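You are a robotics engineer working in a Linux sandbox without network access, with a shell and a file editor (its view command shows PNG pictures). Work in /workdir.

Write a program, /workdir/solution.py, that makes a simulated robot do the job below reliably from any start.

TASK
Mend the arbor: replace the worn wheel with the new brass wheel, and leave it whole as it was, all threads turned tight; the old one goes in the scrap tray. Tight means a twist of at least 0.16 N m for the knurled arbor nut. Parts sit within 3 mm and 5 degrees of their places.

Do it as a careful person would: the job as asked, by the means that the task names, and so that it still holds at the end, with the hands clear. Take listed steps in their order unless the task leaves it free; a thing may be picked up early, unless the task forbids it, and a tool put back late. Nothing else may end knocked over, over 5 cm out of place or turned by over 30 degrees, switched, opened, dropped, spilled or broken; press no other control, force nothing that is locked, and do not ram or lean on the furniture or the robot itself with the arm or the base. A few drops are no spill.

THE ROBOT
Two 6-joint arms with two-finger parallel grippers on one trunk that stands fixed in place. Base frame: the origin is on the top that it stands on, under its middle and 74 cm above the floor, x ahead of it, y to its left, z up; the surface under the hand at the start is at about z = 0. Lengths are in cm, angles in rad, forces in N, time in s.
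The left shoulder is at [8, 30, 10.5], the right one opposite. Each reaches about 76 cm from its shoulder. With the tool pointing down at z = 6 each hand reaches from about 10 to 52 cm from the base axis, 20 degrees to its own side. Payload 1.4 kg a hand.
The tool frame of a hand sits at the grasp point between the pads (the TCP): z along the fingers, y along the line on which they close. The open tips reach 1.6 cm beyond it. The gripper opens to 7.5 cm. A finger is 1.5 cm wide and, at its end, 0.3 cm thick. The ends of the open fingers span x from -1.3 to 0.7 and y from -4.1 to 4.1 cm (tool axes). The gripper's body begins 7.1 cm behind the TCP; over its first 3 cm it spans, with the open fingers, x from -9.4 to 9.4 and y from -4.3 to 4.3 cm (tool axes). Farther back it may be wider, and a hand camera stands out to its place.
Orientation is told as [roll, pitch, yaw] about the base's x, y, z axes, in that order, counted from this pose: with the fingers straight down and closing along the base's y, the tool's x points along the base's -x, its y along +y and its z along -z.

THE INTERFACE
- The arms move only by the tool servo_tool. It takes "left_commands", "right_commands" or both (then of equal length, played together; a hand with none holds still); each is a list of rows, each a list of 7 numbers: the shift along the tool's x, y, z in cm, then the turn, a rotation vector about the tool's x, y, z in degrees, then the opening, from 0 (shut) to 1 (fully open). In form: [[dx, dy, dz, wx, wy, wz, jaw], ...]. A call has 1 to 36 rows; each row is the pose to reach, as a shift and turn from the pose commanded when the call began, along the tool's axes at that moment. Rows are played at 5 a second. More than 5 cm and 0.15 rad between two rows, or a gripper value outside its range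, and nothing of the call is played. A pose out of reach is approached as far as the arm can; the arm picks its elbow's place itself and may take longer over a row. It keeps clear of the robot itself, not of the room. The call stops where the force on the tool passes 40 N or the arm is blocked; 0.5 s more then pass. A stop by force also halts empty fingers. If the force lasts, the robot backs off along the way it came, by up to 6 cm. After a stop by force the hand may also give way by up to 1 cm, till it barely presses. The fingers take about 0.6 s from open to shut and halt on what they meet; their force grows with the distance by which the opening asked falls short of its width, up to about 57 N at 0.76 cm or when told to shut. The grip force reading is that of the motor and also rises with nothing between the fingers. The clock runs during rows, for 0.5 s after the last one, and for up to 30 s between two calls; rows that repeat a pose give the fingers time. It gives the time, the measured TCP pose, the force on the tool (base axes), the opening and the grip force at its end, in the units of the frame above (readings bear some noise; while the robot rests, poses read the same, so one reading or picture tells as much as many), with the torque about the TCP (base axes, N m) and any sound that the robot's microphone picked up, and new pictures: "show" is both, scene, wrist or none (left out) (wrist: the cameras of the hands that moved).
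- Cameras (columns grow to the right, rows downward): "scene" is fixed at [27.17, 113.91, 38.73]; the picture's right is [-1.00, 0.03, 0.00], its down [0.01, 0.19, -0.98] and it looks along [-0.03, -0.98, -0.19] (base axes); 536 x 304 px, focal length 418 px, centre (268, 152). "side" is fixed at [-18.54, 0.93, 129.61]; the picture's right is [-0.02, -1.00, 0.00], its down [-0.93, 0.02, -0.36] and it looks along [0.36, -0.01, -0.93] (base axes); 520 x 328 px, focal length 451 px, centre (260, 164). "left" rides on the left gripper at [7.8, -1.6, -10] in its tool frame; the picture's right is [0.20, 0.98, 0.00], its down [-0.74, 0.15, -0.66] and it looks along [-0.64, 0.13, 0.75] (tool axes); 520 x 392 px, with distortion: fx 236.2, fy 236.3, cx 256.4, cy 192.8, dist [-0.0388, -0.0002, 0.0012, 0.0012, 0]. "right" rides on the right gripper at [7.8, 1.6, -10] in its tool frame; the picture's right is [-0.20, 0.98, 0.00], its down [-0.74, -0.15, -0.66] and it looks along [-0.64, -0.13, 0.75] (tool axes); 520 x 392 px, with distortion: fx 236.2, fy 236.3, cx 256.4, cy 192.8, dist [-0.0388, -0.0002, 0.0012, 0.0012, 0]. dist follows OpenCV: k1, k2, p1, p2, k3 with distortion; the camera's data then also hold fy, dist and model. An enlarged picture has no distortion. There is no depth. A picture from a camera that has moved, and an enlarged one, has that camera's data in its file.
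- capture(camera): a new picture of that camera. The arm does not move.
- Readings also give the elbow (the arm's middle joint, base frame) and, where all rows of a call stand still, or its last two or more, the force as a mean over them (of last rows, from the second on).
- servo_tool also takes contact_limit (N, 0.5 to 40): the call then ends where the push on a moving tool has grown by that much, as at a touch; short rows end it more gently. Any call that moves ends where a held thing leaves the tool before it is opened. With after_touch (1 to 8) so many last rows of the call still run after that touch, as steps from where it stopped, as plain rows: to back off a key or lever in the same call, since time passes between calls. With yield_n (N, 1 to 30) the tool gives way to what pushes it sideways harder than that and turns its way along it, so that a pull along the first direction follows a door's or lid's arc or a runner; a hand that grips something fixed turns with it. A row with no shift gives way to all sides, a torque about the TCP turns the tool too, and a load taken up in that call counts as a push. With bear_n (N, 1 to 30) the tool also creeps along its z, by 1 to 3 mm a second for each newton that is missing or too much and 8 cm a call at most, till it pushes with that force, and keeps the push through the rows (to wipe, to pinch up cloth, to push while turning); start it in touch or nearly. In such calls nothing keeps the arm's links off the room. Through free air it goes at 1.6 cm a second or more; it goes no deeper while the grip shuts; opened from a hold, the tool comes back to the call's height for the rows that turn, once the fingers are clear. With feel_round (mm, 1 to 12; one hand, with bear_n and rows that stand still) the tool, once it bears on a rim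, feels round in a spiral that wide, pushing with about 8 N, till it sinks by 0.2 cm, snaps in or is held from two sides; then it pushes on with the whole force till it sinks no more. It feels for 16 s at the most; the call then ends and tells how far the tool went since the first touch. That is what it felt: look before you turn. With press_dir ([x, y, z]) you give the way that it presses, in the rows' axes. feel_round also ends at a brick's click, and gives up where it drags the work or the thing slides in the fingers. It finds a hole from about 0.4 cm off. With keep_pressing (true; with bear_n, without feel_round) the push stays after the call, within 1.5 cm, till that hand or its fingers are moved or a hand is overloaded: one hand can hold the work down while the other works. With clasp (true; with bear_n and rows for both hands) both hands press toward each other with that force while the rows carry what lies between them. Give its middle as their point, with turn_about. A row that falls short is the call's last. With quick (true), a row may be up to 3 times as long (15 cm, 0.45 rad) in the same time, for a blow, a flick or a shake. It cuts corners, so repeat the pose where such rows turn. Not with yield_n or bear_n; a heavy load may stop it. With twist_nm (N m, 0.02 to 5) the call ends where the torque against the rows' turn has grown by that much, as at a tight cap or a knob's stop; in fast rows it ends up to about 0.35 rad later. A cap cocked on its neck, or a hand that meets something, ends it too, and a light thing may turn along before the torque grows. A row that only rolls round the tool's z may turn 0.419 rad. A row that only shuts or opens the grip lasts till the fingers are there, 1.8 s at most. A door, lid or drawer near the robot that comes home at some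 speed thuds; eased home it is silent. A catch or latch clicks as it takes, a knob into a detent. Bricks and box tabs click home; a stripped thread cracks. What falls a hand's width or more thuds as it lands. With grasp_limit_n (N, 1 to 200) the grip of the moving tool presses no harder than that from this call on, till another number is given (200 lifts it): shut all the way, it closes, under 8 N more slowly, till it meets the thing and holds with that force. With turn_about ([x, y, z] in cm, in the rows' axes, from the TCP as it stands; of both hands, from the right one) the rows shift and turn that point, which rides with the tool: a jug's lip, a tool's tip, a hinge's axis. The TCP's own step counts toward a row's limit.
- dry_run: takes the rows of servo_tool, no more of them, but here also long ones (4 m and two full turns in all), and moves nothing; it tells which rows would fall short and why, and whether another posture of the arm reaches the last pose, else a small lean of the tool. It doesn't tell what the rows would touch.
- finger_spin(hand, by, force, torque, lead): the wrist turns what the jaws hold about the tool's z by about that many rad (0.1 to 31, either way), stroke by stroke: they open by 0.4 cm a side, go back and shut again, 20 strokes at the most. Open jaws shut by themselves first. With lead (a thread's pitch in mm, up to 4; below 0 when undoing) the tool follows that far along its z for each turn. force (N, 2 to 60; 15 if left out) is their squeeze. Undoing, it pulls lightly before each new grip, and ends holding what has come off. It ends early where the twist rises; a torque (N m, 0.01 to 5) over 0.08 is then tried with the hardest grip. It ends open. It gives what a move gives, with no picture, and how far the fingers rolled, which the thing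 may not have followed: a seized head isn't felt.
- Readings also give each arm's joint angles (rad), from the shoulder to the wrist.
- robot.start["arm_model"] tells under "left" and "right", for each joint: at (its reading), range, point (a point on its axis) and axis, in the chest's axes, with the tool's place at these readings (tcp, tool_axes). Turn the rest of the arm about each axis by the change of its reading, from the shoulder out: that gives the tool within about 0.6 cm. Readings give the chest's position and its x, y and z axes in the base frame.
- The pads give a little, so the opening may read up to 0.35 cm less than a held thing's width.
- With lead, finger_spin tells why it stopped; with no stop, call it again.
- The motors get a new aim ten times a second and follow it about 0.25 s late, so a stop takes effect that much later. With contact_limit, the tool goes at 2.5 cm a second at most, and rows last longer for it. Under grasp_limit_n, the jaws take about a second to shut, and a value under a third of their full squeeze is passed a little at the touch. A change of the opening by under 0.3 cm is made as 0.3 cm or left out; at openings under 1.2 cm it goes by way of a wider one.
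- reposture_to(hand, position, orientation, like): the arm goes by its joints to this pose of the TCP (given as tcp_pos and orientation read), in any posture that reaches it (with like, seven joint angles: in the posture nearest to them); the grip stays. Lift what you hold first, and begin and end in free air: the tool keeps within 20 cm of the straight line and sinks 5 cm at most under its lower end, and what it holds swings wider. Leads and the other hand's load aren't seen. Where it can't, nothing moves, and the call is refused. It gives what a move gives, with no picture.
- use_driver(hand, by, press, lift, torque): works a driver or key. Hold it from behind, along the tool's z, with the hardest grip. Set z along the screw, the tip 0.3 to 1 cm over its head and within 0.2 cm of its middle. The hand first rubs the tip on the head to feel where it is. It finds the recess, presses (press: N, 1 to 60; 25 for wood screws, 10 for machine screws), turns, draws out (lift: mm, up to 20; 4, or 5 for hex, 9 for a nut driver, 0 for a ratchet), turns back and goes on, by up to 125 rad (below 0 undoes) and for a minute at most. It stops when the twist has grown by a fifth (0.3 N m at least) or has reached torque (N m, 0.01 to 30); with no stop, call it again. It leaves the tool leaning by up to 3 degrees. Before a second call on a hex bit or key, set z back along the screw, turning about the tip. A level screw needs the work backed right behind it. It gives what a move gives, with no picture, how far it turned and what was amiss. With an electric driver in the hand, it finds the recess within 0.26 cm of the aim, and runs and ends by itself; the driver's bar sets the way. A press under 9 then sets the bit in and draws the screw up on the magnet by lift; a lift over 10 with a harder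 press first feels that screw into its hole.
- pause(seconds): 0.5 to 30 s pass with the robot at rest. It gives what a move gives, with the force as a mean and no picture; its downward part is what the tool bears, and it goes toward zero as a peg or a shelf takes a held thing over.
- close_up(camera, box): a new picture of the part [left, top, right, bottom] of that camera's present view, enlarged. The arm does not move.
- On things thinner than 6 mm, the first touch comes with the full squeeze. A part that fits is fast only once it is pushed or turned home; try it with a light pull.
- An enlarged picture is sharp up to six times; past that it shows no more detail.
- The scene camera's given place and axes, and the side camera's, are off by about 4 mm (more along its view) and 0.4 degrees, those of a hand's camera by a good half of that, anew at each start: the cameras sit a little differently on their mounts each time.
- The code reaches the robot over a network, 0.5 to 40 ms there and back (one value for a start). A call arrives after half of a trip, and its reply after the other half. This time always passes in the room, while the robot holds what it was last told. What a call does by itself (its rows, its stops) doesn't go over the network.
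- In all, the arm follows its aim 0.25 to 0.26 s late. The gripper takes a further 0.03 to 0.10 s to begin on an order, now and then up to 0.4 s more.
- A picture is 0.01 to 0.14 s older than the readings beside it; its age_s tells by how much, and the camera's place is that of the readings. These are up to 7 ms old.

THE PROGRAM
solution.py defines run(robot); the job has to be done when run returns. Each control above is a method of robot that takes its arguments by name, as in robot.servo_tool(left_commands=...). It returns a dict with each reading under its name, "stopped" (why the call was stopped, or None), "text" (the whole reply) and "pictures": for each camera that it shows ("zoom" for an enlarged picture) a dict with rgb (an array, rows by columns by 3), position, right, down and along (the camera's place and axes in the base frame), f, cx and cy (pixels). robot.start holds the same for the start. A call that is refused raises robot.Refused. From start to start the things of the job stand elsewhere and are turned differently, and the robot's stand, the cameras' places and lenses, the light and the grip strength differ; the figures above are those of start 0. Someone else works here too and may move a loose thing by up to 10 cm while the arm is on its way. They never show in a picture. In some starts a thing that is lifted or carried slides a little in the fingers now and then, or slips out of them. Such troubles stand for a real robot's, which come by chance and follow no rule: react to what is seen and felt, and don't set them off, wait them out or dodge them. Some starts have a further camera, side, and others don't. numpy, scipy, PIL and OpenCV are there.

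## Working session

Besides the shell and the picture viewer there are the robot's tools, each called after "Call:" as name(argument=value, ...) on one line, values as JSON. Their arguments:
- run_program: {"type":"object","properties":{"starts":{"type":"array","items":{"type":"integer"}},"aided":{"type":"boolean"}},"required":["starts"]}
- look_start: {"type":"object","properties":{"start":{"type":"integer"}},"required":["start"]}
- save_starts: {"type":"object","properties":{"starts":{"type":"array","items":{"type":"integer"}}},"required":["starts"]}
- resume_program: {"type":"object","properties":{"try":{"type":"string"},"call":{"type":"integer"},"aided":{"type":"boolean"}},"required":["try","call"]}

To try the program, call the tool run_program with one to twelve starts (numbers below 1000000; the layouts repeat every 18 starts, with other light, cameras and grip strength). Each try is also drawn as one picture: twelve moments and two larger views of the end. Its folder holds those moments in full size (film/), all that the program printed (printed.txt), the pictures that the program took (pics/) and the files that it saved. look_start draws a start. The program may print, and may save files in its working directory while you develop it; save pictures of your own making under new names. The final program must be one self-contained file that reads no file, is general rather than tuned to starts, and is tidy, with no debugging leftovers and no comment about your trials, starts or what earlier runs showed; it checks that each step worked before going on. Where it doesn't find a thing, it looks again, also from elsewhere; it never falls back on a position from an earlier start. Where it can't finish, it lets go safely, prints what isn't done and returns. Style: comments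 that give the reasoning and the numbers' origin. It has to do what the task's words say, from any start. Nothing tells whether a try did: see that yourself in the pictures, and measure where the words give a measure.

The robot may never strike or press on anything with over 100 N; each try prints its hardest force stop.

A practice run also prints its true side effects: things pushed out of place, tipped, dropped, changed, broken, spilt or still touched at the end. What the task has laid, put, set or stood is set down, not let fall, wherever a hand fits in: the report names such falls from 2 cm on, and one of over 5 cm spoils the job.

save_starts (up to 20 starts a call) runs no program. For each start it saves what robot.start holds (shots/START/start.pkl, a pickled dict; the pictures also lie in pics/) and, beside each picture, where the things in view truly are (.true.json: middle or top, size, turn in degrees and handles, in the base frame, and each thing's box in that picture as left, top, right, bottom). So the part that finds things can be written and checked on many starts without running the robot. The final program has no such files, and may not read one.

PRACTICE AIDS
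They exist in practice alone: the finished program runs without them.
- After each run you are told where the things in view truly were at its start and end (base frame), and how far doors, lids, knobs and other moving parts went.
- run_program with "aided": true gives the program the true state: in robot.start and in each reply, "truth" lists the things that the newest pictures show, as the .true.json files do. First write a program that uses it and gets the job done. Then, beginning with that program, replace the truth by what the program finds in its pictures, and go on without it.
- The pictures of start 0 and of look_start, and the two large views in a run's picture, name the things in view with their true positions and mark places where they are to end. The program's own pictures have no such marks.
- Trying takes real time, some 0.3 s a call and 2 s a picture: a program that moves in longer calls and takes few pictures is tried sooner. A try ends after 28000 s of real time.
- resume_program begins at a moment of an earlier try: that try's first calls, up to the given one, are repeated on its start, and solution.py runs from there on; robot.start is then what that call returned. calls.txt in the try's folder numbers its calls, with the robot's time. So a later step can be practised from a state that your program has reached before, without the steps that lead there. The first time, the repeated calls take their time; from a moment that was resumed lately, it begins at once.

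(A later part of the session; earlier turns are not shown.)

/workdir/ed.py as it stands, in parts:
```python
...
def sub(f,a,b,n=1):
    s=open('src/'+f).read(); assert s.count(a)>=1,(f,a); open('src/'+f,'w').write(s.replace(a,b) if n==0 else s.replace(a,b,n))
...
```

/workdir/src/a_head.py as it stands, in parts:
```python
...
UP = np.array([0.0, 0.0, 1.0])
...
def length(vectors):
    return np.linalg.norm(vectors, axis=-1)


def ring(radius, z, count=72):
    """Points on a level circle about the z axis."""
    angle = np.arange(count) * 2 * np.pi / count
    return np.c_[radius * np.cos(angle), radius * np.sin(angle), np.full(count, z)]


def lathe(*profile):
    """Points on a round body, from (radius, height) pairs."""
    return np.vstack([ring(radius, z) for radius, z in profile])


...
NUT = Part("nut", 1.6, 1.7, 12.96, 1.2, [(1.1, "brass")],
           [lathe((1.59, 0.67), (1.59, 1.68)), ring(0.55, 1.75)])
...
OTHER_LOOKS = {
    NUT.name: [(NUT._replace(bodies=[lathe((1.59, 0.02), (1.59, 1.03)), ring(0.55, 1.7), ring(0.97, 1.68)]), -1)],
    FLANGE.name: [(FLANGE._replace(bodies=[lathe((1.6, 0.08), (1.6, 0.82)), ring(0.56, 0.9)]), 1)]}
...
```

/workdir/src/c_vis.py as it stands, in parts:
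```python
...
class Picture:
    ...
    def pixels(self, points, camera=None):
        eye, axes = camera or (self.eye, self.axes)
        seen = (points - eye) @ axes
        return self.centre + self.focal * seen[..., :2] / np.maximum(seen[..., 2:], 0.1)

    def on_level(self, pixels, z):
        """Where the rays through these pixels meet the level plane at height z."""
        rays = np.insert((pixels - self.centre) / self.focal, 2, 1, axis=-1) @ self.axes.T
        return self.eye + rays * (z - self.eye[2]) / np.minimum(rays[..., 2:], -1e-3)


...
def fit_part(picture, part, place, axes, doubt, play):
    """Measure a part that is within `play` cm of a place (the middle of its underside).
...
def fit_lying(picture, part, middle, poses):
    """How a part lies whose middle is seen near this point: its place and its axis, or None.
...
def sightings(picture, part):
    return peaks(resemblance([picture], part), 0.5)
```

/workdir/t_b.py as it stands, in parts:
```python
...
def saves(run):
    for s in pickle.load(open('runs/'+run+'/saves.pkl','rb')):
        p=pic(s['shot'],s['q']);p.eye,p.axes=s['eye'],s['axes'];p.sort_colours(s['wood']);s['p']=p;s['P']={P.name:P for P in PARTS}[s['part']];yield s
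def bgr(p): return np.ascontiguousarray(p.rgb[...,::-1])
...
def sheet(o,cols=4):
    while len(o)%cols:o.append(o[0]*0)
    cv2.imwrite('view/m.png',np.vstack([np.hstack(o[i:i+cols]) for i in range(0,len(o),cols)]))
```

```bash
cd /workdir && cat src/e_job.py
```

```text
# ---------------------------------------------------------------- the job

FIRM = 45  # grip with which a part does not swivel when it meets the shaft
TIGHT = 0.46  # N m as read; up to 0.15 of that is the arm's friction, which leaves twice the 0.16 asked


class Mender:
    """The steps of the job. Each may be begun again after a mishap, since it first looks what is done."""

    def __init__(self, robot):
        self.arm = Arm(robot)
        self.bench = Bench(self.arm)
        self.pitch = PITCH  # the pitch at which what is in the hand lies level
        self.tight_height = None  # of the nut as it was found

    def holds(self, part):
        """The pads give, so the opening reads up to 0.35 cm under the part's width."""
        return self.arm.opening == 0 and -0.5 < self.arm.width - 2 * part.radius < 0.25

    def check_hold(self, part):
        if not self.holds(part):
            raise Mishap("the %s slipped from the fingers" % part.name)

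    def grip(self, part, force=FIRM):
        self.arm.close(force)
        if not self.holds(part):
            raise Mishap("the fingers closed to %.1f cm, not on the %s" % (self.arm.width, part.name))

    def over_shaft(self, z, spin=0):
        return self.arm.chain.reach(self.bench.arbor + z * UP, spin, self.pitch)

    def height_on_shaft(self, part):
        """Look from above: the height of the part's underside, or None if it is not on the shaft."""
        bench = self.bench
        bench.fly(bench.arbor)
        self.arm.open(FULL_OPENING)
        picture = bench.look_at_arbor()
        SAVE('shaft', picture, part, bench)
        if any(likeness(picture, other, bench.arbor + other.seat * UP) > 0.65 for other in PARTS if other.seat < part.seat):
            return None  # it would hide at least half of what lies under it
        heights = np.arange(part.seat, SHAFT_TOP, 0.3)
        likenesses = [likeness(picture, part, bench.arbor + z * UP) for z in heights]
        fits = [fit_part(picture, part, bench.arbor + z * UP, np.eye(3), [0.03, 0.03, 0.5, 0.003, 0.003], 0.2)
                for z, like in zip(heights, likenesses) if like > max(0.45, max(likenesses) - 0.15)]
        LOG('  shaft', part.name, np.array(likenesses)[:6], [(round(f[0][2], 2), f[2]) for f in fits], TRUTH(part))
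        # The shaft's own edges make a fair outline too, so a place above the seat must fit clearly better.
        return max(fits, key=lambda fit: fit[2].mean() - 0.1 * (fit[0][2] > part.seat + 0.3))[0][2] if fits else None

    # ------------------------------------------------------------ the nut

    def stroke_limit(self):
        """How far the hand can swing each way round the nut, in degrees."""
        top = NUT.seat + THREAD_LENGTH + NUT.hold + 0.1
        for limit in range(85, 20, -5):
            ends = [self.over_shaft(top, spin) for spin in (-limit, 0, limit)]
            if all(q is not None for q in ends) and self.arm.allows(ends):
                return limit
        raise GiveUp("the hand cannot turn at the nut")

    def swing(self, z, spin, **options):
        """Turn the hand about the shaft. The fingers are off the wrist's axis, so the whole arm moves."""
        now = self.arm.attitude()[0]
        spins = np.linspace(now, spin, int(abs(spin - now) / 7.5) + 2)[1:]
        self.arm.glide([self.over_shaft(z, each) for each in spins], **options)

    def straddle_nut(self, z, spin):
        self.arm.open(2 * NUT.radius + 1.6)
        self.arm.line(self.over_shaft(z))
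        self.swing(z, spin)

    def undo_nut(self, height):
        """Unscrew stroke by stroke, till the nut follows a light pull. It ends in the fingers."""
        self.pitch = PITCH
        arm, limit = self.arm, self.stroke_limit()
        lead, free = THREAD_PITCH * 2 * limit / 360, NUT.seat + THREAD_LENGTH + NUT.hold
        z = min(height + NUT.hold, free)
        self.straddle_nut(z, -limit)
        for stroke in range(int(THREAD_LENGTH / lead) + 6):
            arm.settle(self.over_shaft(z, -limit), within=0.25)
            self.grip(NUT, FIRM if stroke < 2 else 25)  # only breaking it loose takes a firm grip
            z = min(z + lead, free)
            if z == free:
                self.swing(z, 0)
                before = arm.grip_point()
                arm.creep(before + 0.9 * UP)  # some 8 N on a nut that is still on the thread
                LOG('  pull', round(arm.grip_point()[2] - before[2], 2), arm.force)
                if arm.grip_point()[2] - before[2] > 0.35:
                    return self.grip(NUT)
            self.swing(z, limit)
            LOG('  undo', stroke, arm.twist, arm.force, arm.width, TRUTH(NUT, self))
            arm.open(2 * NUT.radius + 1.6)
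            self.swing(z, -limit)
        raise Mishap("the nut did not come off")

    def run_nut_down(self, height):
        """Screw the nut on, from in the fingers or from above, till it takes the tightening twist."""
        arm, limit = self.arm, self.stroke_limit()
        lead, z = THREAD_PITCH * 2 * limit / 360, height + NUT.hold
        twists = [0]
        if self.holds(NUT):
            self.swing(arm.grip_point()[2] - 0.2, limit)  # backwards first, to find the thread's start
        else:
            self.straddle_nut(z, limit)
        for stroke in range(int(THREAD_LENGTH / lead) + 6):
            if not self.holds(NUT):
                arm.settle(self.over_shaft(z, limit), within=0.25)
            self.grip(NUT, 35)  # the pads slip at about 0.5 N m, which spares the thread
            z = max(z - lead, NUT.seat + NUT.hold)
            press = 0.25 if stroke < 3 else 0  # some 3 N help the thread to catch
            try:
                self.swing(arm.grip_point()[2] - lead - press, -limit, twist_nm=0.27)
                stiff = False
            except Mishap as e:
                LOG('  ', e)
                stiff = True
            LOG('  down', stroke, arm.twist, arm.force, arm.width, arm.attitude(), TRUTH(NUT, self))
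            arm.open(2 * NUT.radius + 1.6)
            if stiff:
                arm.forget_aim()
                twists.append(self.tighten(z))
                if twists[-1] >= TIGHT or min(twists[-2:]) >= 0.33:  # twice all that the pads hold will do
                    return
            self.swing(z, limit)
        raise Mishap("the nut did not come tight")

    def tighten(self, z):
        """Turn on in small steps till the twist reads TIGHT; the greatest twist that was felt."""
        arm, most = self.arm, 0
        self.swing(z, 20)
        arm.settle(self.over_shaft(z, 20))
        self.grip(NUT, 55)
        offset = arm.q - self.over_shaft(z, 20)
        for spin in np.arange(19, -20, -0.8):  # held back, the wrist gives 0.13 N m more at each step
            arm.play([self.over_shaft(z, spin) + offset])
            most = max(most, arm.twist)
            LOG('   tighten', round(spin, 1), arm.twist, arm.force, TRUTH(NUT))
            if most >= TIGHT:
                break
        arm.open(2 * NUT.radius + 1.6)
        return most

    # ------------------------------------------------------------ taking and laying

    def lift_off(self, part, height, pitch):
        """Take the top part off the shaft."""
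        arm = self.arm
        if part is NUT:
            self.undo_nut(height)
        else:
            self.pitch = pitch
            self.bench.fly(self.bench.arbor, 0, pitch)
            arm.open(2 * part.radius + CLEARANCE)
            arm.line(self.over_shaft(height + part.hold))
            arm.settle(self.over_shaft(height + part.hold))
            self.grip(part)
        self.slide_to(SHAFT_TOP + 0.7 + part.hold)
        LOG('  lifted', part.name, arm.width, TRUTH(part, self))
        self.check_hold(part)

    def slide_to(self, z):
        """Move the grip along the shaft to this height, in stages, so that a jam builds little force."""
        arm = self.arm
        start, (tcp, tool) = arm.grip_point()[2], arm.chain.pose(arm.q)
        for rise in np.linspace(0, z - start, int(abs(z - start) / 1.6) + 2)[1:]:
            arm.line(arm.chain.solve(tcp + rise * UP, tool, arm.q), step=0.3)
            LOG('    slide', arm.chain.pose(arm.q)[0] - tcp - rise * UP, arm.force)
            if abs(arm.grip_point()[2] - start - rise) > 1.0:
                raise Mishap("a part jammed on the shaft")

    def hand_pitch(self):
        """The pitch at which what is in the hand lies as level as it can."""
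        return np.clip(self.pitch, -MOST_PITCH, MOST_PITCH)

    def carry(self, part, place, spin):
        """Bring the held part over a place, high enough to see the place past it."""
        self.bench.fly(place, spin, self.hand_pitch())
        self.check_hold(part)
        self.arm.line(self.arm.chain.reach_leaning(place + 11 * UP, spin, self.hand_pitch()), step=1.5)
        self.check_hold(part)

    def lay_down(self, part):
        """Lay the held part on a bare spot, after a last look that it still is bare."""
        bench = self.bench
        _, spot, spin, _, _ = bench.way_to_bare_spot(part, self.hand_pitch())
        self.carry(part, spot, spin)
        room = spot + lathe(*[(radius, 0) for radius in np.linspace(0.5, part.radius + 1, 4)])
        bare = bench.look().shows("wood", room).mean()
        LOG('  bare', bare)
        if bare < 0.85:
            bench.survey()
            raise Mishap("the spot for the %s is no longer bare" % part.name)
        self.set_down(part, spot, spin, 1.6)
        bench.places[part.name] = spot

    def set_down(self, part, place, spin, release):
        """Lower the held part till it bears with a few newtons, open by `release` cm and rise."""
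        arm, pitch = self.arm, self.hand_pitch()
        tilt = np.radians(self.pitch - pitch)
        hang = part.radius * abs(np.sin(tilt)) + part.hold * abs(np.cos(tilt))
        for above, step in ((4, 1.5), (1, 1), (-0.3, 0.25)):
            arm.line(arm.chain.reach_leaning(place + (hang + above) * UP, spin, pitch), step)
        LOG('  set', part.name, arm.grip_point() - place - hang * UP, arm.force, TRUTH(part, self))
        self.check_hold(part)
        arm.open(arm.width + release)
        arm.line(arm.chain.reach_leaning(arm.grip_point() + 4 * UP, spin, pitch))

    def look_close(self, part, place):
        """Hover over a place and follow the part till the hand is ready above it.

        Returns the way down to it, or None if it is not there. The first look is from above the
        tallest small thing, in case something else stands there.
        """
        arm, bench, axis = self.arm, self.bench, UP
        for _ in range(5):
            way, expected_axis = bench.way_to_take(part, place, axis), axis
            if way is None:
                return None
            bench.fly(place, way.spin, way.pitch)
            arm.open(2 * part.radius + CLEARANCE)
            for above in (9, 4):
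                arm.line(arm.chain.reach_leaning(place + (part.hold + above) * UP, way.spin, way.pitch), step=1.5)
                found = bench.locate(part, place)
                if found is None:
                    return None
                place, axis = found
                if length(place - way.place) > 1.5 or length(axis - expected_axis) > 0.3:
                    break
            else:
                self.pitch = way.pitch + bench.tilts(part, axis, way)[0]
                return way._replace(place=place)
        return None

    def pick_up(self, part):
        """Find a loose part and take it."""
        arm = self.arm
        way = next(filter(None, (self.look_close(part, place) for place in self.bench.candidates(part))), None)
        if way is None:
            raise GiveUp("the %s was not found where the hand can take it" % part.name)
        self.bench.places.pop(part.name, None)
        point = way.place + part.hold * UP
        above, goal = (arm.chain.reach(point + rise * UP, way.spin, way.pitch) for rise in (2, 0))
        arm.line(above)
        arm.line(goal, step=0.35)
        if arm.grip_point()[2] > point[2] + 0.75:
            raise Mishap("the hand met something above the " + part.name)
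        arm.settle(goal)
        self.grip(part)
        LOG('  gripped', arm.grip_point() - point, arm.force, arm.width, self.pitch)
        arm.line(above)
        self.check_hold(part)

    def take_level(self, part):
        """Have a loose part in the fingers at a pitch that suits the shaft, laying it down to grip anew."""
        for _ in range(5):
            if not self.holds(part):
                self.pick_up(part)
            if PITCH <= self.pitch <= 18:
                return
            self.lay_down(part)
        raise Mishap("the %s could not be taken level" % part.name)

    # ------------------------------------------------------------ onto the shaft

    def see_held(self, part, height, doubt):
        """Measure the held part, whose underside is at this height to within `doubt`.

        Returns where the grip must go to put the bore on the tip, or None if the part lies askew.
        """
        arm, tip = self.arm, self.bench.arbor + SHAFT_TOP * UP
        picture = self.bench.look_at_arbor()
        axes, guess = turn(arm.chain.bearing(tip) * UP), np.r_[arm.grip_point()[:2], height]
        place, axis, shares = fit_part(picture, part, guess, axes, [0.3, 0.3, doubt, 0.03, 0.08], 1.0)
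        LOG('   held', part.name, 'in hand', axes.T @ (place - guess), 'at', place - self.bench.arbor, np.degrees(axes.T @ axis)[:2], shares, TRUTH(part, rel=True))
        SAVE('held', picture, part, self.bench, guess, axes)
        return arm.grip_point() + tip - place if shares.mean() > 0.3 and axis[2] > np.cos(np.radians(6)) else None

    def thread_on(self, part):
        """Push the held part's bore onto the shaft's tip; the grip's height where it entered, or None.

        The tip's chamfer catches the bore from 2 mm off. A part that lands on the tip all the same
        is measured there, where its height is certain; last, the places 2 mm round the aim are tried.
        """
        arm, hang, doubt = self.arm, part.hold, 0.15
        self.bench.fly(self.bench.arbor, 0, self.pitch)
        arm.line(self.over_shaft(SHAFT_TOP + hang + 0.7), step=0.4)
        for aside in [np.zeros(3)] * 3 + list(ring(0.2, 0, 5)):
            for _ in range(3):
                entry = self.see_held(part, arm.grip_point()[2] - hang, doubt)
                if entry is None:
                    return None
                if length((entry + aside - arm.grip_point())[:2]) < 0.25:
                    break
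                arm.creep(entry + aside + 0.5 * UP)
            arm.creep(entry + aside + 0.15 * UP, settle=True)
            LOG('   near', arm.grip_point() - entry - aside, TRUTH(part, self, rel=True))
            arm.creep(entry + aside - 0.8 * UP)  # at most some 8 N on the tip
            depth = entry[2] - arm.grip_point()[2]
            LOG('  push', aside, round(depth, 2), arm.force, TRUTH(part, self, rel=True))
            if depth > (0.25 if part is NUT else 0.45):  # the nut stops on its thread, 0.4 cm down
                return entry[2]
            arm.play([arm.q] * 2)
            entry = self.see_held(part, SHAFT_TOP, 0.005)
            if entry is not None:
                hang, doubt = entry[2] - SHAFT_TOP, 0.005
            arm.creep(arm.grip_point() + (max(depth, 0) + 0.6) * UP)
        return None

    def bring_to_shaft(self, part):
        """Fetch a loose part and start it on the shaft; the grip's height where it entered."""
        self.take_level(part)
        entry = self.thread_on(part)
        if entry is None:
            self.lay_down(part)
            raise Mishap("the %s would not go onto the shaft as it was held" % part.name)
        return entry

    # ------------------------------------------------------------ the steps

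    def is_loose(self, part):
        """Whether the part is known to be in the fingers or on the table."""
        return self.holds(part) or part.name in self.bench.places

    def get(self, part, pitch=PITCH):
        """Have in the fingers a part that is to leave the arbor, wherever it is by now."""
        if not self.holds(part):
            height = None if self.is_loose(part) else self.height_on_shaft(part)
            if part is NUT and self.tight_height is None:
                self.tight_height = height
            if height is None:
                self.pick_up(part)
            else:
                self.lift_off(part, height, pitch)

    def park(self, part):
        self.get(part)
        self.lay_down(part)

    def scrap(self, part):
        """Lay a part in the tray. A far tray takes more pitch, so it is gripped at that pitch."""
        arm, bench = self.arm, self.bench
        down = (TRAY_FLOOR + part.hold) * UP
        middle, axes = bench.find_tray()
        pitch = next((p for p in range(PITCH, 30, 3) if arm.chain.reach(middle + down + 4 * UP, 20, p) is not None), 30)
        self.get(part, pitch)
        if not PITCH <= self.pitch <= MOST_PITCH:
            self.take_level(part)
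        for _ in range(4):
            way = bench.best_of(bench.approaches(part, middle + TRAY_FLOOR * UP, [self.pitch], range(-60, 61, 15)))
            spin = way.spin if way else 0  # a tray too far for this pitch is reached by leaning outward
            self.carry(part, middle, spin)
            tray = bench.tray_in([bench.look()])
            if tray is None:
                bench.survey()
                tray = bench.find_tray()
            elif length(tray[0] - middle) < 2:
                break
            middle = tray[0]
        else:
            raise Mishap("the tray is not where it was seen")
        self.set_down(part, tray[0] + TRAY_FLOOR * UP, spin, 1.0)
        picture = bench.look(*AHEAD)
        SAVE('tray', picture, part, bench)
        found = sightings(picture, part)
        LOG('  in tray', found, tray[0])
        if not any(length(place - tray[0]) < 3.5 for place in found):
            raise Mishap("the %s is not seen in the tray" % part.name)

    def mount(self, part):
        """Slide a part down the shaft to its seat, and see that it sits there."""
        height = None if self.is_loose(part) else self.height_on_shaft(part)
        if height is not None:
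            if height < part.seat + 0.3:
                return
            self.lift_off(part, height, PITCH)
        self.slide_to(self.bring_to_shaft(part) - SHAFT_TOP + part.seat - 0.2)
        self.arm.open(2 * part.radius + CLEARANCE)
        height = self.height_on_shaft(part)
        if height is None or height > part.seat + 0.3:
            raise Mishap("the %s is not on its seat" % part.name)

    def fasten(self, part):
        """Screw the nut on, and see that it is tight as far down as it was before."""
        height = None if self.is_loose(part) else self.height_on_shaft(part)
        if height is None:
            self.bring_to_shaft(part)
            height = part.seat + THREAD_LENGTH
        self.run_nut_down(height)
        height = self.height_on_shaft(part)
        if height is None:
            raise Mishap("the nut is not on the shaft")
        if height > self.tight_height + 0.2:
            self.park(part)
            raise Mishap("the nut came tight too high up")

    def withdraw(self, part):
        """Lay down what is still held, and take the hand clear of the work."""
        if self.holds(part):
            self.lay_down(part)
        self.bench.fly(self.bench.foot + [25, 0, 0], height=20)

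    def recover(self, part):
        """Get back to a known state. A part stays in the fingers if it is well held and off the shaft."""
        arm, arbor = self.arm, self.bench.arbor
        underside = arm.grip_point() - part.hold * UP
        on_shaft = arbor is not None and length((underside - arbor)[:2]) < 2 and underside[2] < SHAFT_TOP - 0.3
        if on_shaft or not self.holds(part):
            arm.open(2 * part.radius + CLEARANCE)
        self.bench.troubles.append(arm.q)
        arm.forget_aim()

    def attempt(self, step, part):
        """Do a step, beginning it again after each mishap."""
        for count in range(7):
            try:
                if count:
                    self.recover(part)
                return step(part)
            except (Mishap, self.arm.robot.Refused) as mishap:
                print("Mishap: %s" % mishap)
                LOG('MISHAP', part.name, mishap, self.arm.grip_point(), TRUTH(part))
                MISHAP()
        raise GiveUp("there were too many mishaps")


def run(robot):
    mender = Mender(robot)
    steps = [("find the arbor with its", lambda part: mender.bench.find_arbor(), NUT)]
    steps += [("take off the", mender.park, part) for part in (NUT, FLANGE, DISC, SPACER)]
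    steps += [("scrap the", mender.scrap, WORN)]
    steps += [("put on the", mender.mount, part) for part in (BRASS, SPACER, DISC, FLANGE)]
    steps += [("screw on and tighten the", mender.fasten, NUT)]
    for done, (_, step, part) in enumerate(steps):
        LOG('==', steps[done][0], part.name, DUMP(mender))
        try:
            mender.attempt(step, part)
        except GiveUp as reason:
            print("Stopped, as %s. Not done: %s." % (reason, ", ".join("%s %s" % (s[0], s[2].name) for s in steps[done:])))
            break
    else:
        print("The arbor is mended and the worn wheel is in the scrap tray.")
    try:
        mender.attempt(mender.recover, part)
        mender.attempt(mender.withdraw, part)
    except GiveUp:
        print("The hand could not be taken clear.")
```

```bash
cd /workdir && cat src/z_dev.py src/x3.py t_nut.py t_b.py ed.py lg.sh; ls runs | tail -40
```

```text
# ---- dev only
import pickle, traceback
np.set_printoptions(precision=2, suppress=True, linewidth=250, legacy='1.25')
_S = dict(n=0, t=0, truth=None, saves=[], mish=0, arbor=None, all={})
_NAMES = {'nut': 'knurled arbor nut', 'flange': 'arbor flange', 'spacer': 'arbor spacer'}
class _Rec:
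    def __init__(s, rb): s.rb = rb; s.start = rb.start; s.Refused = rb.Refused
    def __getattr__(s, k):
        def f(**kw):
            _S['n'] += 1
            r = getattr(s.rb, k)(**kw); _S['t'] = r.get('time_s', _S['t'])
            if r.get('truth'):
                _S['truth'] = r['truth']
                for t in r['truth']:
                    _S['all'][t['name'], round(t.get('centre', [0, 0])[1])] = t
                    if t['name'] in ('steel wire wheel', 'stripping disc') and _S['arbor'] is None: _S['arbor'] = np.array(t['centre']) * [1, 1, 0]
            for l in r['text'].split('\n'):
                if 'sound' in l or 'heard' in l or 'microphone' in l: LOG('SOUND', l)
            return r
        return f
_LOGF = open('log.txt', 'w')
def LOG(*a): print('%d/%ds' % (_S['n'], _S['t']), *a, file=_LOGF, flush=True)
def TRUTH(part, m=None, rel=False):
    if not _S['truth']: return ''
    T = [t for t in _S['truth'] if t['name'] == _NAMES.get(part.name, part.name)]
    T = [t for t in T if not (length((t['centre'] - _S['arbor'])[:2]) < .5 and t['centre'][2] < 8)]
    return ' '.join('T%s y%d t%d' % (np.array(t['centre']) - (_S['arbor'] if rel else 0) - part.height / 2 * UP, t['yaw'], t['tilt']) for t in T)
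_init = Picture.__init__
def _init2(s, shot, q): _init(s, shot, q); s.shot = shot
Picture.__init__ = _init2
def SAVE(tag, p, part, bench, *more):
    _S['saves'].append(dict(tag=tag, n=_S['n'], shot=p.shot, q=p.q, eye=p.eye, axes=p.axes, part=part.name, wood=bench.wood, arbor=bench.arbor, more=more, truth=TRUTH(part, rel=True)))
def DUMP(m):
    b = m.bench
    if b.arbor is not None and 'dump' not in _S:
        _S['dump'] = 1; st = m.arm.robot.start
        pickle.dump(dict(start={k: v for k, v in st.items()}, chain=m.arm.chain.__dict__, views=[(p.shot, p.q) for p in b.views], bench={k: getattr(b, k) for k in ('mount', 'wood', 'arbor', 'arbor_axes', 'places')}, things=_S['all']), open('bench.pkl', 'wb'))
        return b.places
    return ''
def MISHAP():
    _S['mish'] += 1; _S['rb'].pause(seconds=2); _S['rb'].capture(camera='scene'); LOG('  now', *[p.name[:4] + TRUTH(p) for p in (NUT, FLANGE, DISC, SPACER, WORN, BRASS)]); LOG([f.name for f in traceback.extract_tb(__import__('sys').exc_info()[2])])
    if _S['mish'] > MAXMISHAP: raise SystemError('dev stop')
_play = Arm.play
_TR = []
def _play2(s, path, **kw):
    try: _play(s, path, **kw)
    finally: _TR.append('%d %.1f %s g%s cmd-g%s lag%s F%s T%.2f w%.2f %s' % (_S['n'], _S['t'], '<'.join(f.name for f in traceback.extract_stack()[-2:-5:-1]), s.grip_point(), s.chain.pose(s.aim)[0] - s.chain.pose(s.q)[0], ((s.aim - s.q) * 1e3).round().astype(int), s.force, s.twist, s.width, s.attitude().round()))
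Arm.play = _play2
_run = run
def run(robot):
    _S['rb'] = _Rec(robot)
    try: _run(_S['rb'])
    finally:
        open('trace.txt', 'w').write('\n'.join(_TR))
        pickle.dump(_S['saves'], open('saves.pkl', 'wb'))
# simulated slips in transit
_play3 = Arm.play
def _play4(s, path, **kw):
    st = [f.name for f in traceback.extract_stack()]
    if 'rs' not in _S: _S['rs'] = np.random.RandomState(int(abs(s.q[1]) * 1e6) % 99991 + SEED); _S['drops'] = 0
    if st[-2] == 'fly' and s.opening == 0 and s.width > 2 and _S['drops'] < NDROP and _S['rs'].rand() < PDROP:
        steps = s.divide(path); k = max(1, int(_S['rs'].uniform(.35, 1) * (len(steps) - 2))); _S['drops'] += 1
        rows = s.rows(steps[:k] + [steps[k - 1]] * 8)
        for r in rows[k:k + 4]: r[6] = min(1, (s.width + 1.2) / 7.5)
        s.read(s.robot.servo_tool(left_commands=rows)); s.aim = s.q
        raise Mishap('SIMDROP')
    return _play3(s, path, **kw)
Arm.play = _play4
from t_b import *
import t_b
L=[];t_b.LOG=lambda *a:L.append(a);R={0:[],1:[]}
for r in sorted(sum([glob.glob('runs/%s_*'%x) for x in sys.argv[1:]],[])):
  for s in saves(r[5:]):
    m=re.search(r'T\[(.*?)\] y\S+ t(\d+)',s['truth'])
    if s['tag']=='table' and s['P'] is NUT and m:
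        T=np.array(m.group(1).split(),float)+s['arbor'];f=[x for x in sightings(s['p'],NUT) if length((x-T)[:2])<2.5]
        if f:
            L.clear();x=fit_lying(s['p'],NUT,f[0]+.85*UP,[(0,0)]);M=[l[6][0]+.4*l[6][1:].min()-.3*abs(l[7]) for l in L[:2]]
            R[int(m.group(2))>90].append(M[0]-M[1])
            if abs(M[0]-M[1])<.25 or x is None or (x[1][2]<0)!=(int(m.group(2))>90):print(r,s['n'],m.group(2),x,[l[6:] for l in L[:2]])
print(np.sort(R[0]),np.sort(R[1]))
import pickle,sys,time,glob,re
exec(''.join(open('src/'+f).read() for f in ('a_head.py','b_arm.py','c_vis.py','d_scene.py')))
np.set_printoptions(precision=2,suppress=True,linewidth=200,legacy='1.25')
def LOG(*a):pass
SAVE=TRUTH=LOG
class RB:
    def dry_run(s,**k):return {'text':'every row is in reach'}
def pic(shot,q):
    p=Picture(shot,q);p.rgb=shot['rgb'];return p
def load(run):
    d=pickle.load(open('runs/'+run+'/bench.pkl','rb'));rb=RB();rb.start=d['start'];arm=Arm(rb);b=Bench(arm)
    arm.chain=copy.copy(arm.chain);arm.chain.__dict__.update(d['chain']);b.__dict__.update(d['bench']);b.things=list(d['things'].values())
    b.map_table([pic(*v) for v in d['views']]);return b
def saves(run):
    for s in pickle.load(open('runs/'+run+'/saves.pkl','rb')):
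        p=pic(s['shot'],s['q']);p.eye,p.axes=s['eye'],s['axes'];p.sort_colours(s['wood']);s['p']=p;s['P']={P.name:P for P in PARTS}[s['part']];yield s
def bgr(p): return np.ascontiguousarray(p.rgb[...,::-1])
def dots(im,px,col=(0,255,0),r=1):
    for u in px: cv2.circle(im,tuple(np.rint(u).astype(int)),r,col,-1)
def sheet(o,cols=4):
    while len(o)%cols:o.append(o[0]*0)
    cv2.imwrite('view/m.png',np.vstack([np.hstack(o[i:i+cols]) for i in range(0,len(o),cols)]))
import re
def sub(f,a,b,n=1):
    s=open('src/'+f).read(); assert s.count(a)>=1,(f,a); open('src/'+f,'w').write(s.replace(a,b) if n==0 else s.replace(a,b,n))
def put(f,text,name=None):
    """replace the def of the same name (or of `name`) by text"""
    text=text.strip('\n');m=re.match(r'( *)def (\w+)',text) if text else None
    s=open('src/'+f).read();name=name or m.group(2)
    k=re.search(r'^( *)def %s\(.*\n(?:\1 +.*\n|\n(?=\n*\1 +\S))*'%name,s,re.M);assert k,name
    open('src/'+f,'w').write(s[:k.start()]+(text+'\n' if text else '')+s[k.end()+(0 if text else 1):])
#!/bin/bash
# lg.sh run_start  : log round mishaps
python3 - "$@" <<'PY'
import sys,re
for r in sys.argv[1:]:
    print('---',r)
    blocks=open('runs/%s/log.txt'%r).read().split('s == ')
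    for b in blocks[1:]:
        if 'MISHAP' in b or b.count('attitude')>1 or 'sightings' in b:
            L=b.split('\n');print('==',L[0][:28])
            for l in L[1:]:
                if re.search('MISHAP|attitude|sightings|spot|gripped|measure|  set |best|push',l):
                    l=re.sub(r'array|[(),]|stopped in row.*tool; the commanded pose is now the measured one','',l);l=re.sub(r'(\d\.\d)\d',r'\1',l);l=re.sub(r'\[ +','[',l);l=re.sub(r' +\]',']',l);l=re.sub(r'/\d+s','',l);print(re.sub(' +',' ',l)[:150])
PY
016_start3
016_start6
017_start0
017_start1
017_start6
018_start1
018_start7
019_start10
019_start11
019_start12
019_start16
019_start17
019_start3
019_start4
019_start5
019_start7
019_start8
019_start9
020_start0
020_start1
020_start3
020_start4
020_start5
020_start6
020_start7
020_start8
021_start12
021_start13
021_start14
021_start15
021_start17
021_start3
021_start7
021_start9
022_start0
022_start12
022_start16
022_start3
022_start5
022_start9
```

```bash
cd /workdir && cat > t_nut2.py <<'E'
from t_b import *
o=[]
for r in sorted(sum([glob.glob('runs/%s_*'%x) for x in sys.argv[1:]],[])):
  for s in saves(r[5:]):
    m=re.search(r'T\[(.*?)\] y\S+ t(\d+)',s['truth'])
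    if s['tag']=='table' and s['P'] is NUT and m and int(m.group(2))>90:
        T=np.array(m.group(1).split(),float)+s['arbor'];p=s['p']
        f=[x for x in sightings(p,NUT) if length((x-T)[:2])<2.5]
        if not f: continue
        c=p.pixels(f[0]+.85*UP);sc=p.focal/length(f[0]-p.eye);h=int(2.6*sc)
        im=cv2.getRectSubPix(bgr(p),(2*h,2*h),tuple(map(float,c)));im=cv2.resize(im,(300,300),interpolation=cv2.INTER_CUBIC)
        cv2.putText(im,'%s %d t%s'%(r[5:],s['n'],m.group(2)),(2,14),0,.45,(255,255,255),1);o.append(im)
        print(r,s['n'],m.group(2),sc,p.eye-T)
sheet(o[:16])
E
python3 t_nut2.py 020 021 022
```

```text
runs/022_start0 186 153 25.27781099127375 [-7.37  3.75 21.19]
runs/022_start0 193 153 25.78271766143042 [-7.31  3.72 20.79]
runs/022_start0 195 153 26.432056604797936 [-7.18  3.7  15.5 ]
runs/022_start0 202 153 25.1884029945814 [-7.35  4.02 21.29]
runs/022_start0 218 153 24.795465140065094 [-8.71  4.36 18.79]
runs/022_start0 220 153 25.978715599160797 [-8.92  5.14 13.94]
runs/022_start0 540 151 24.48939972690083 [-5.54  8.96 18.73]
runs/022_start0 547 151 26.948504383277044 [-0.75  3.78 22.29]
runs/022_start0 549 151 26.749439061042878 [-0.09  2.14 18.04]
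runs/022_start0 573 180 23.683737701133058 [ 3.7  11.17 19.37]
runs/022_start0 584 180 25.88894914406813 [-5.5   5.94 20.97]
runs/022_start0 586 180 26.33172214482433 [-5.39  6.32 15.83]
runs/022_start0 608 147 24.90805517186304 [ 3.98  8.8  18.89]
runs/022_start0 615 147 27.291012794152714 [-1.4  -1.05 22.74]
runs/022_start0 617 147 26.747941975116284 [-1.72 -1.59 17.83]
runs/022_start0 641 116 24.121203201036924 [ 3.72  9.2  18.53]
runs/022_start0 652 116 26.04004945363768 [-4.95  4.44 20.21]
runs/022_start0 654 116 26.486350669101277 [-4.78  4.57 15.02]
runs/022_start3 189 180 24.615600026524742 [-0.06 10.93 19.53]
runs/022_start3 198 180 27.259077693211896 [ 0.43  2.07 23.73]
runs/022_start3 200 180 26.78708133789538 [ 0.57  2.33 18.59]
runs/022_start3 536 115 24.08589032132025 [-4.1   9.14 18.84]
runs/022_start3 543 115 27.082390286300328 [-0.68  1.96 22.49]
runs/022_start3 545 115 26.636029906088957 [ 0.45  0.53 17.92]
runs/022_start3 569 180 23.99937343673372 [-11.42   3.95  19.74]
runs/022_start3 576 180 27.230707941697762 [ 1.02 -1.73 23.4 ]
runs/022_start3 578 180 26.746636565027213 [ 0.57 -1.83 18.38]
runs/022_start3 602 180 23.956664444279095 [-11.31   4.52  19.66]
runs/022_start3 609 180 27.430747299083965 [-1.78 -1.04 23.82]
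runs/022_start3 611 180 26.789862029878588 [-0.5  -2.02 18.58]
```

View /workdir/view/m.png

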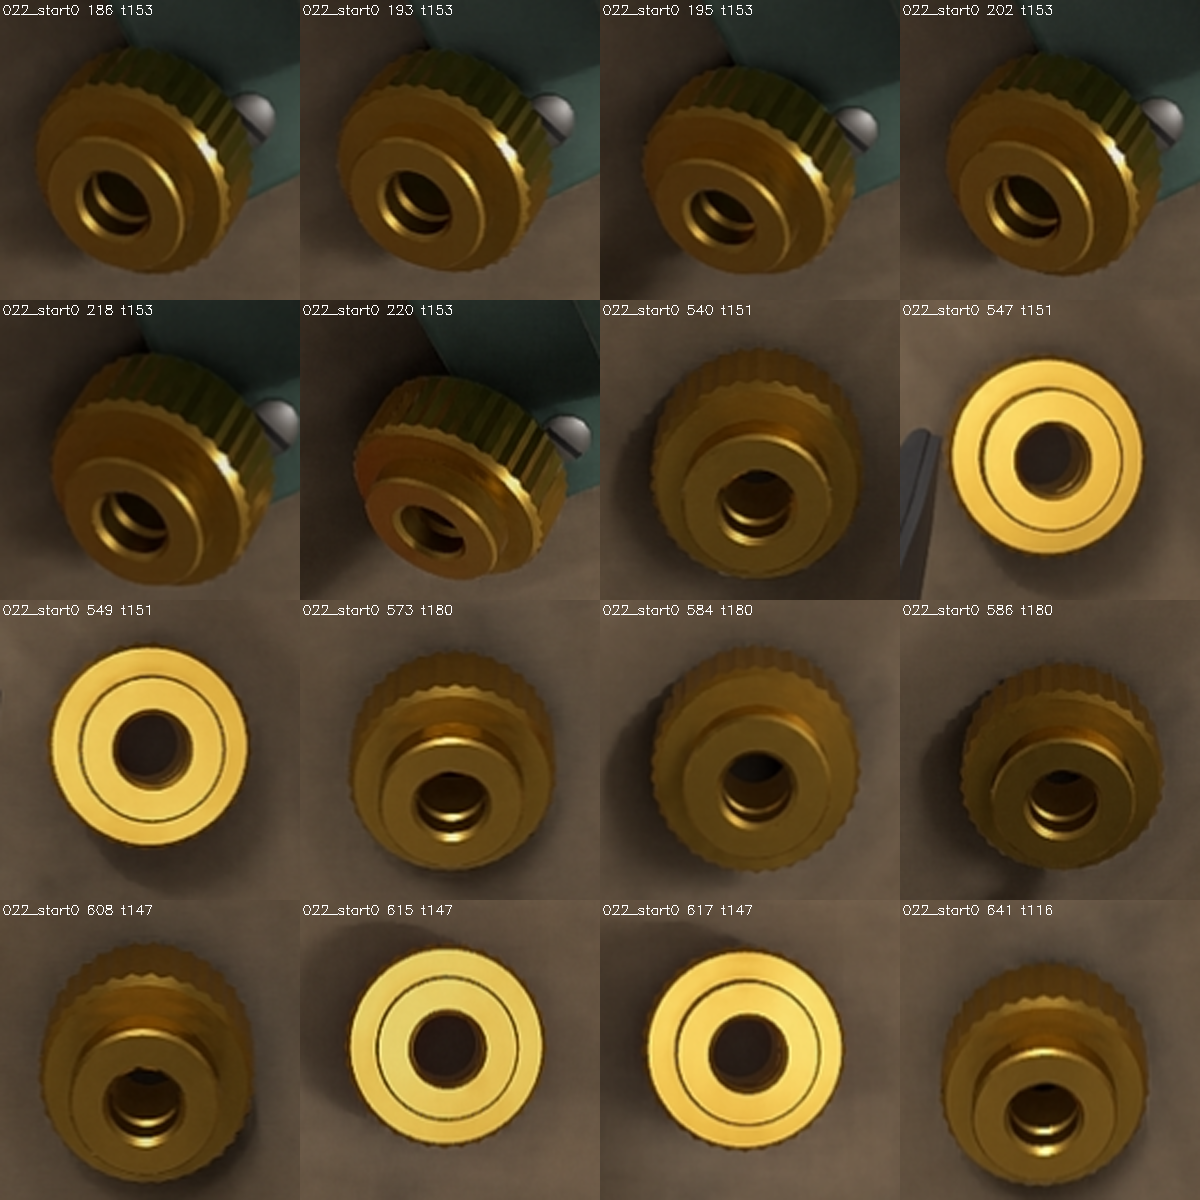

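```bash
cd /workdir && cat > t_nut3.py <<'E'
from t_b import *
D=[]
for r in sorted(sum([glob.glob('runs/%s_*'%x) for x in sys.argv[1:]],[])):
  for s in saves(r[5:]):
    m=re.search(r'T\[(.*?)\] y\S+ t(\d+)',s['truth'])
    if s['tag']=='table' and s['P'] is NUT and m:
        T=np.array(m.group(1).split(),float)+s['arbor'];p=s['p']
        f=[x for x in sightings(p,NUT) if length((x-T)[:2])<2.5]
        if f and int(m.group(2))!=153: D.append((r,s['n'],int(m.group(2))>90,p,f[0]))
print(len(D),sum(d[2] for d in D))
def fit(p,shape,f):
    guess=p.on_level(p.pixels(f+.85*UP),.85)-.85*UP
    return fit_part(p,shape,guess,np.eye(3),[1,1,1,.2,.2],.7)
for rb,zb,top in [(1.04,1.68,1.03),(1.08,1.66,1.03),(1.12,1.64,1.03),(1.08,1.66,1.15),(1.08,1.66,.95)]:
    sh=NUT._replace(bodies=[lathe((1.59,.02),(1.59,top)),ring(.55,1.7),ring(rb,zb)])
    for up in (1,0):
        F=[fit(d[3],sh,d[4]) for d in D if d[2]==up]
        print(rb,zb,top,up,'shares',np.mean([f[2] for f in F],0),'z %.2f+-%.2f'%(np.mean([f[0][2] for f in F]),np.std([f[0][2] for f in F])),'tilt',np.mean([length(f[1][:2]) for f in F]).round(2),'boss',np.percentile([f[2][2] for f in F],[0,10,50,90,100]))
for up in (1,0):
    F=[fit(d[3],NUT,d[4]) for d in D if d[2]==up]
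    print('upright model',up,'shares',np.mean([f[2] for f in F],0),'z %.2f+-%.2f'%(np.mean([f[0][2] for f in F]),np.std([f[0][2] for f in F])),'tilt',np.mean([length(f[1][:2]) for f in F]).round(2))
E
python3 t_nut3.py 019 021 022
```

```text
64 24
1.04 1.68 1.03 1 shares [0.98 0.64 0.64] z -0.19+-0.44 tilt 0.1 boss [0.44 0.46 0.56 0.92 1.  ]
1.04 1.68 1.03 0 shares [0.43 0.87 0.2 ] z -0.01+-0.26 tilt 0.05 boss [0.   0.02 0.19 0.44 0.49]
1.08 1.66 1.03 1 shares [0.98 0.38 0.92] z -0.18+-0.38 tilt 0.04 boss [0.72 0.75 1.   1.   1.  ]
1.08 1.66 1.03 0 shares [0.44 0.88 0.2 ] z 0.05+-0.29 tilt 0.06 boss [0.   0.   0.19 0.41 0.5 ]
1.12 1.64 1.03 1 shares [0.98 0.42 0.84] z -0.21+-0.41 tilt 0.06 boss [0.49 0.68 0.85 0.97 1.  ]
1.12 1.64 1.03 0 shares [0.44 0.83 0.22] z 0.07+-0.27 tilt 0.06 boss [0.   0.02 0.21 0.46 0.52]
1.08 1.66 1.15 1 shares [0.97 0.46 0.87] z -0.35+-0.36 tilt 0.03 boss [0.57 0.68 0.92 1.   1.  ]
1.08 1.66 1.15 0 shares [0.45 0.86 0.21] z 0.06+-0.29 tilt 0.06 boss [0.   0.02 0.2  0.46 0.58]
1.08 1.66 0.95 1 shares [0.98 0.33 0.92] z -0.08+-0.41 tilt 0.05 boss [0.64 0.78 0.99 1.   1.  ]
1.08 1.66 0.95 0 shares [0.42 0.89 0.2 ] z -0.02+-0.21 tilt 0.04 boss [0.   0.   0.17 0.41 0.49]
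upright model 1 shares [0.86 0.6 ] z -0.55+-0.82 tilt 0.14
upright model 0 shares [0.96 0.87] z -0.08+-0.13 tilt 0.07
```

```bash
cd /workdir && python3 - <<'E'
from ed import *
sub('a_head.py','ring(0.55, 1.7), ring(0.97, 1.68)]','ring(1.08, 1.66)]')
E
cat > t_sh.py <<'E'
from t_b import *
import t_b,collections
L=[];t_b.LOG=lambda *a:L.append(a);R=collections.defaultdict(list)
for r in sorted(sum([glob.glob('runs/%s_*'%x) for x in sys.argv[1:]],[])):
  for s in saves(r[5:]):
    m=re.search(r'T\[(.*?)\] y\S+ t(\d+)',s['truth'])
    if s['tag']=='table' and m and int(m.group(2)) in (0,1,179,180):
        T=np.array(m.group(1).split(),float)+s['arbor'];P=s['P'];f=[x for x in sightings(s['p'],P) if length((x-T)[:2])<2.5]
        if f:
            L.clear();x=fit_lying(s['p'],P,f[0]+P.height/2*UP,[(0,0)]);up=int(m.group(2))>90
            R[P.name,up].append(max(l[6][0] for l in L if l[0].strip()=='fit'))
            if x is None or (P is NUT and (x[1][2]<0)!=up) or abs(x[1][2])<1: print(r,s['n'],P.name,m.group(2),x,[l[6:] for l in L[:2]])
for k,v in R.items():print(k,len(v),np.sort(v)[:10])
E
python3 t_sh.py 017 019 020 021 022
```

```text
runs/022_start5 223 flange 180 None [(array([1.  , 0.24]), -1.59), (array([1.  , 0.32]), -1.61)]
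runs/022_start5 225 flange 180 (array([24.38,  4.95,  0.39]), array([ 0.26, -0.02,  0.96])) [(array([0.81, 0.58]), -0.88), (array([0.69, 0.56]), -0.73)]
('brass wheel', False) 37 [0.69 0.75 0.79 0.81 0.82 0.82 0.82 0.83 0.84 0.85]
('spacer', False) 35 [0.92 0.93 0.93 0.93 0.93 0.93 0.93 0.93 0.94 0.94]
('stripping disc', False) 28 [0.84 0.84 0.88 0.88 0.88 0.9  0.9  0.9  0.91 0.91]
('flange', False) 26 [0.84 0.85 0.86 0.86 0.89 0.89 0.9  0.92 0.93 0.94]
('nut', False) 40 [0.82 0.82 0.85 0.87 0.88 0.89 0.9  0.91 0.96 0.96]
('nut', True) 12 [0.86 0.88 0.96 0.97 0.99 1.   1.   1.   1.   1.  ]
('flange', True) 4 [0.81 0.94 0.97 1.  ]
```

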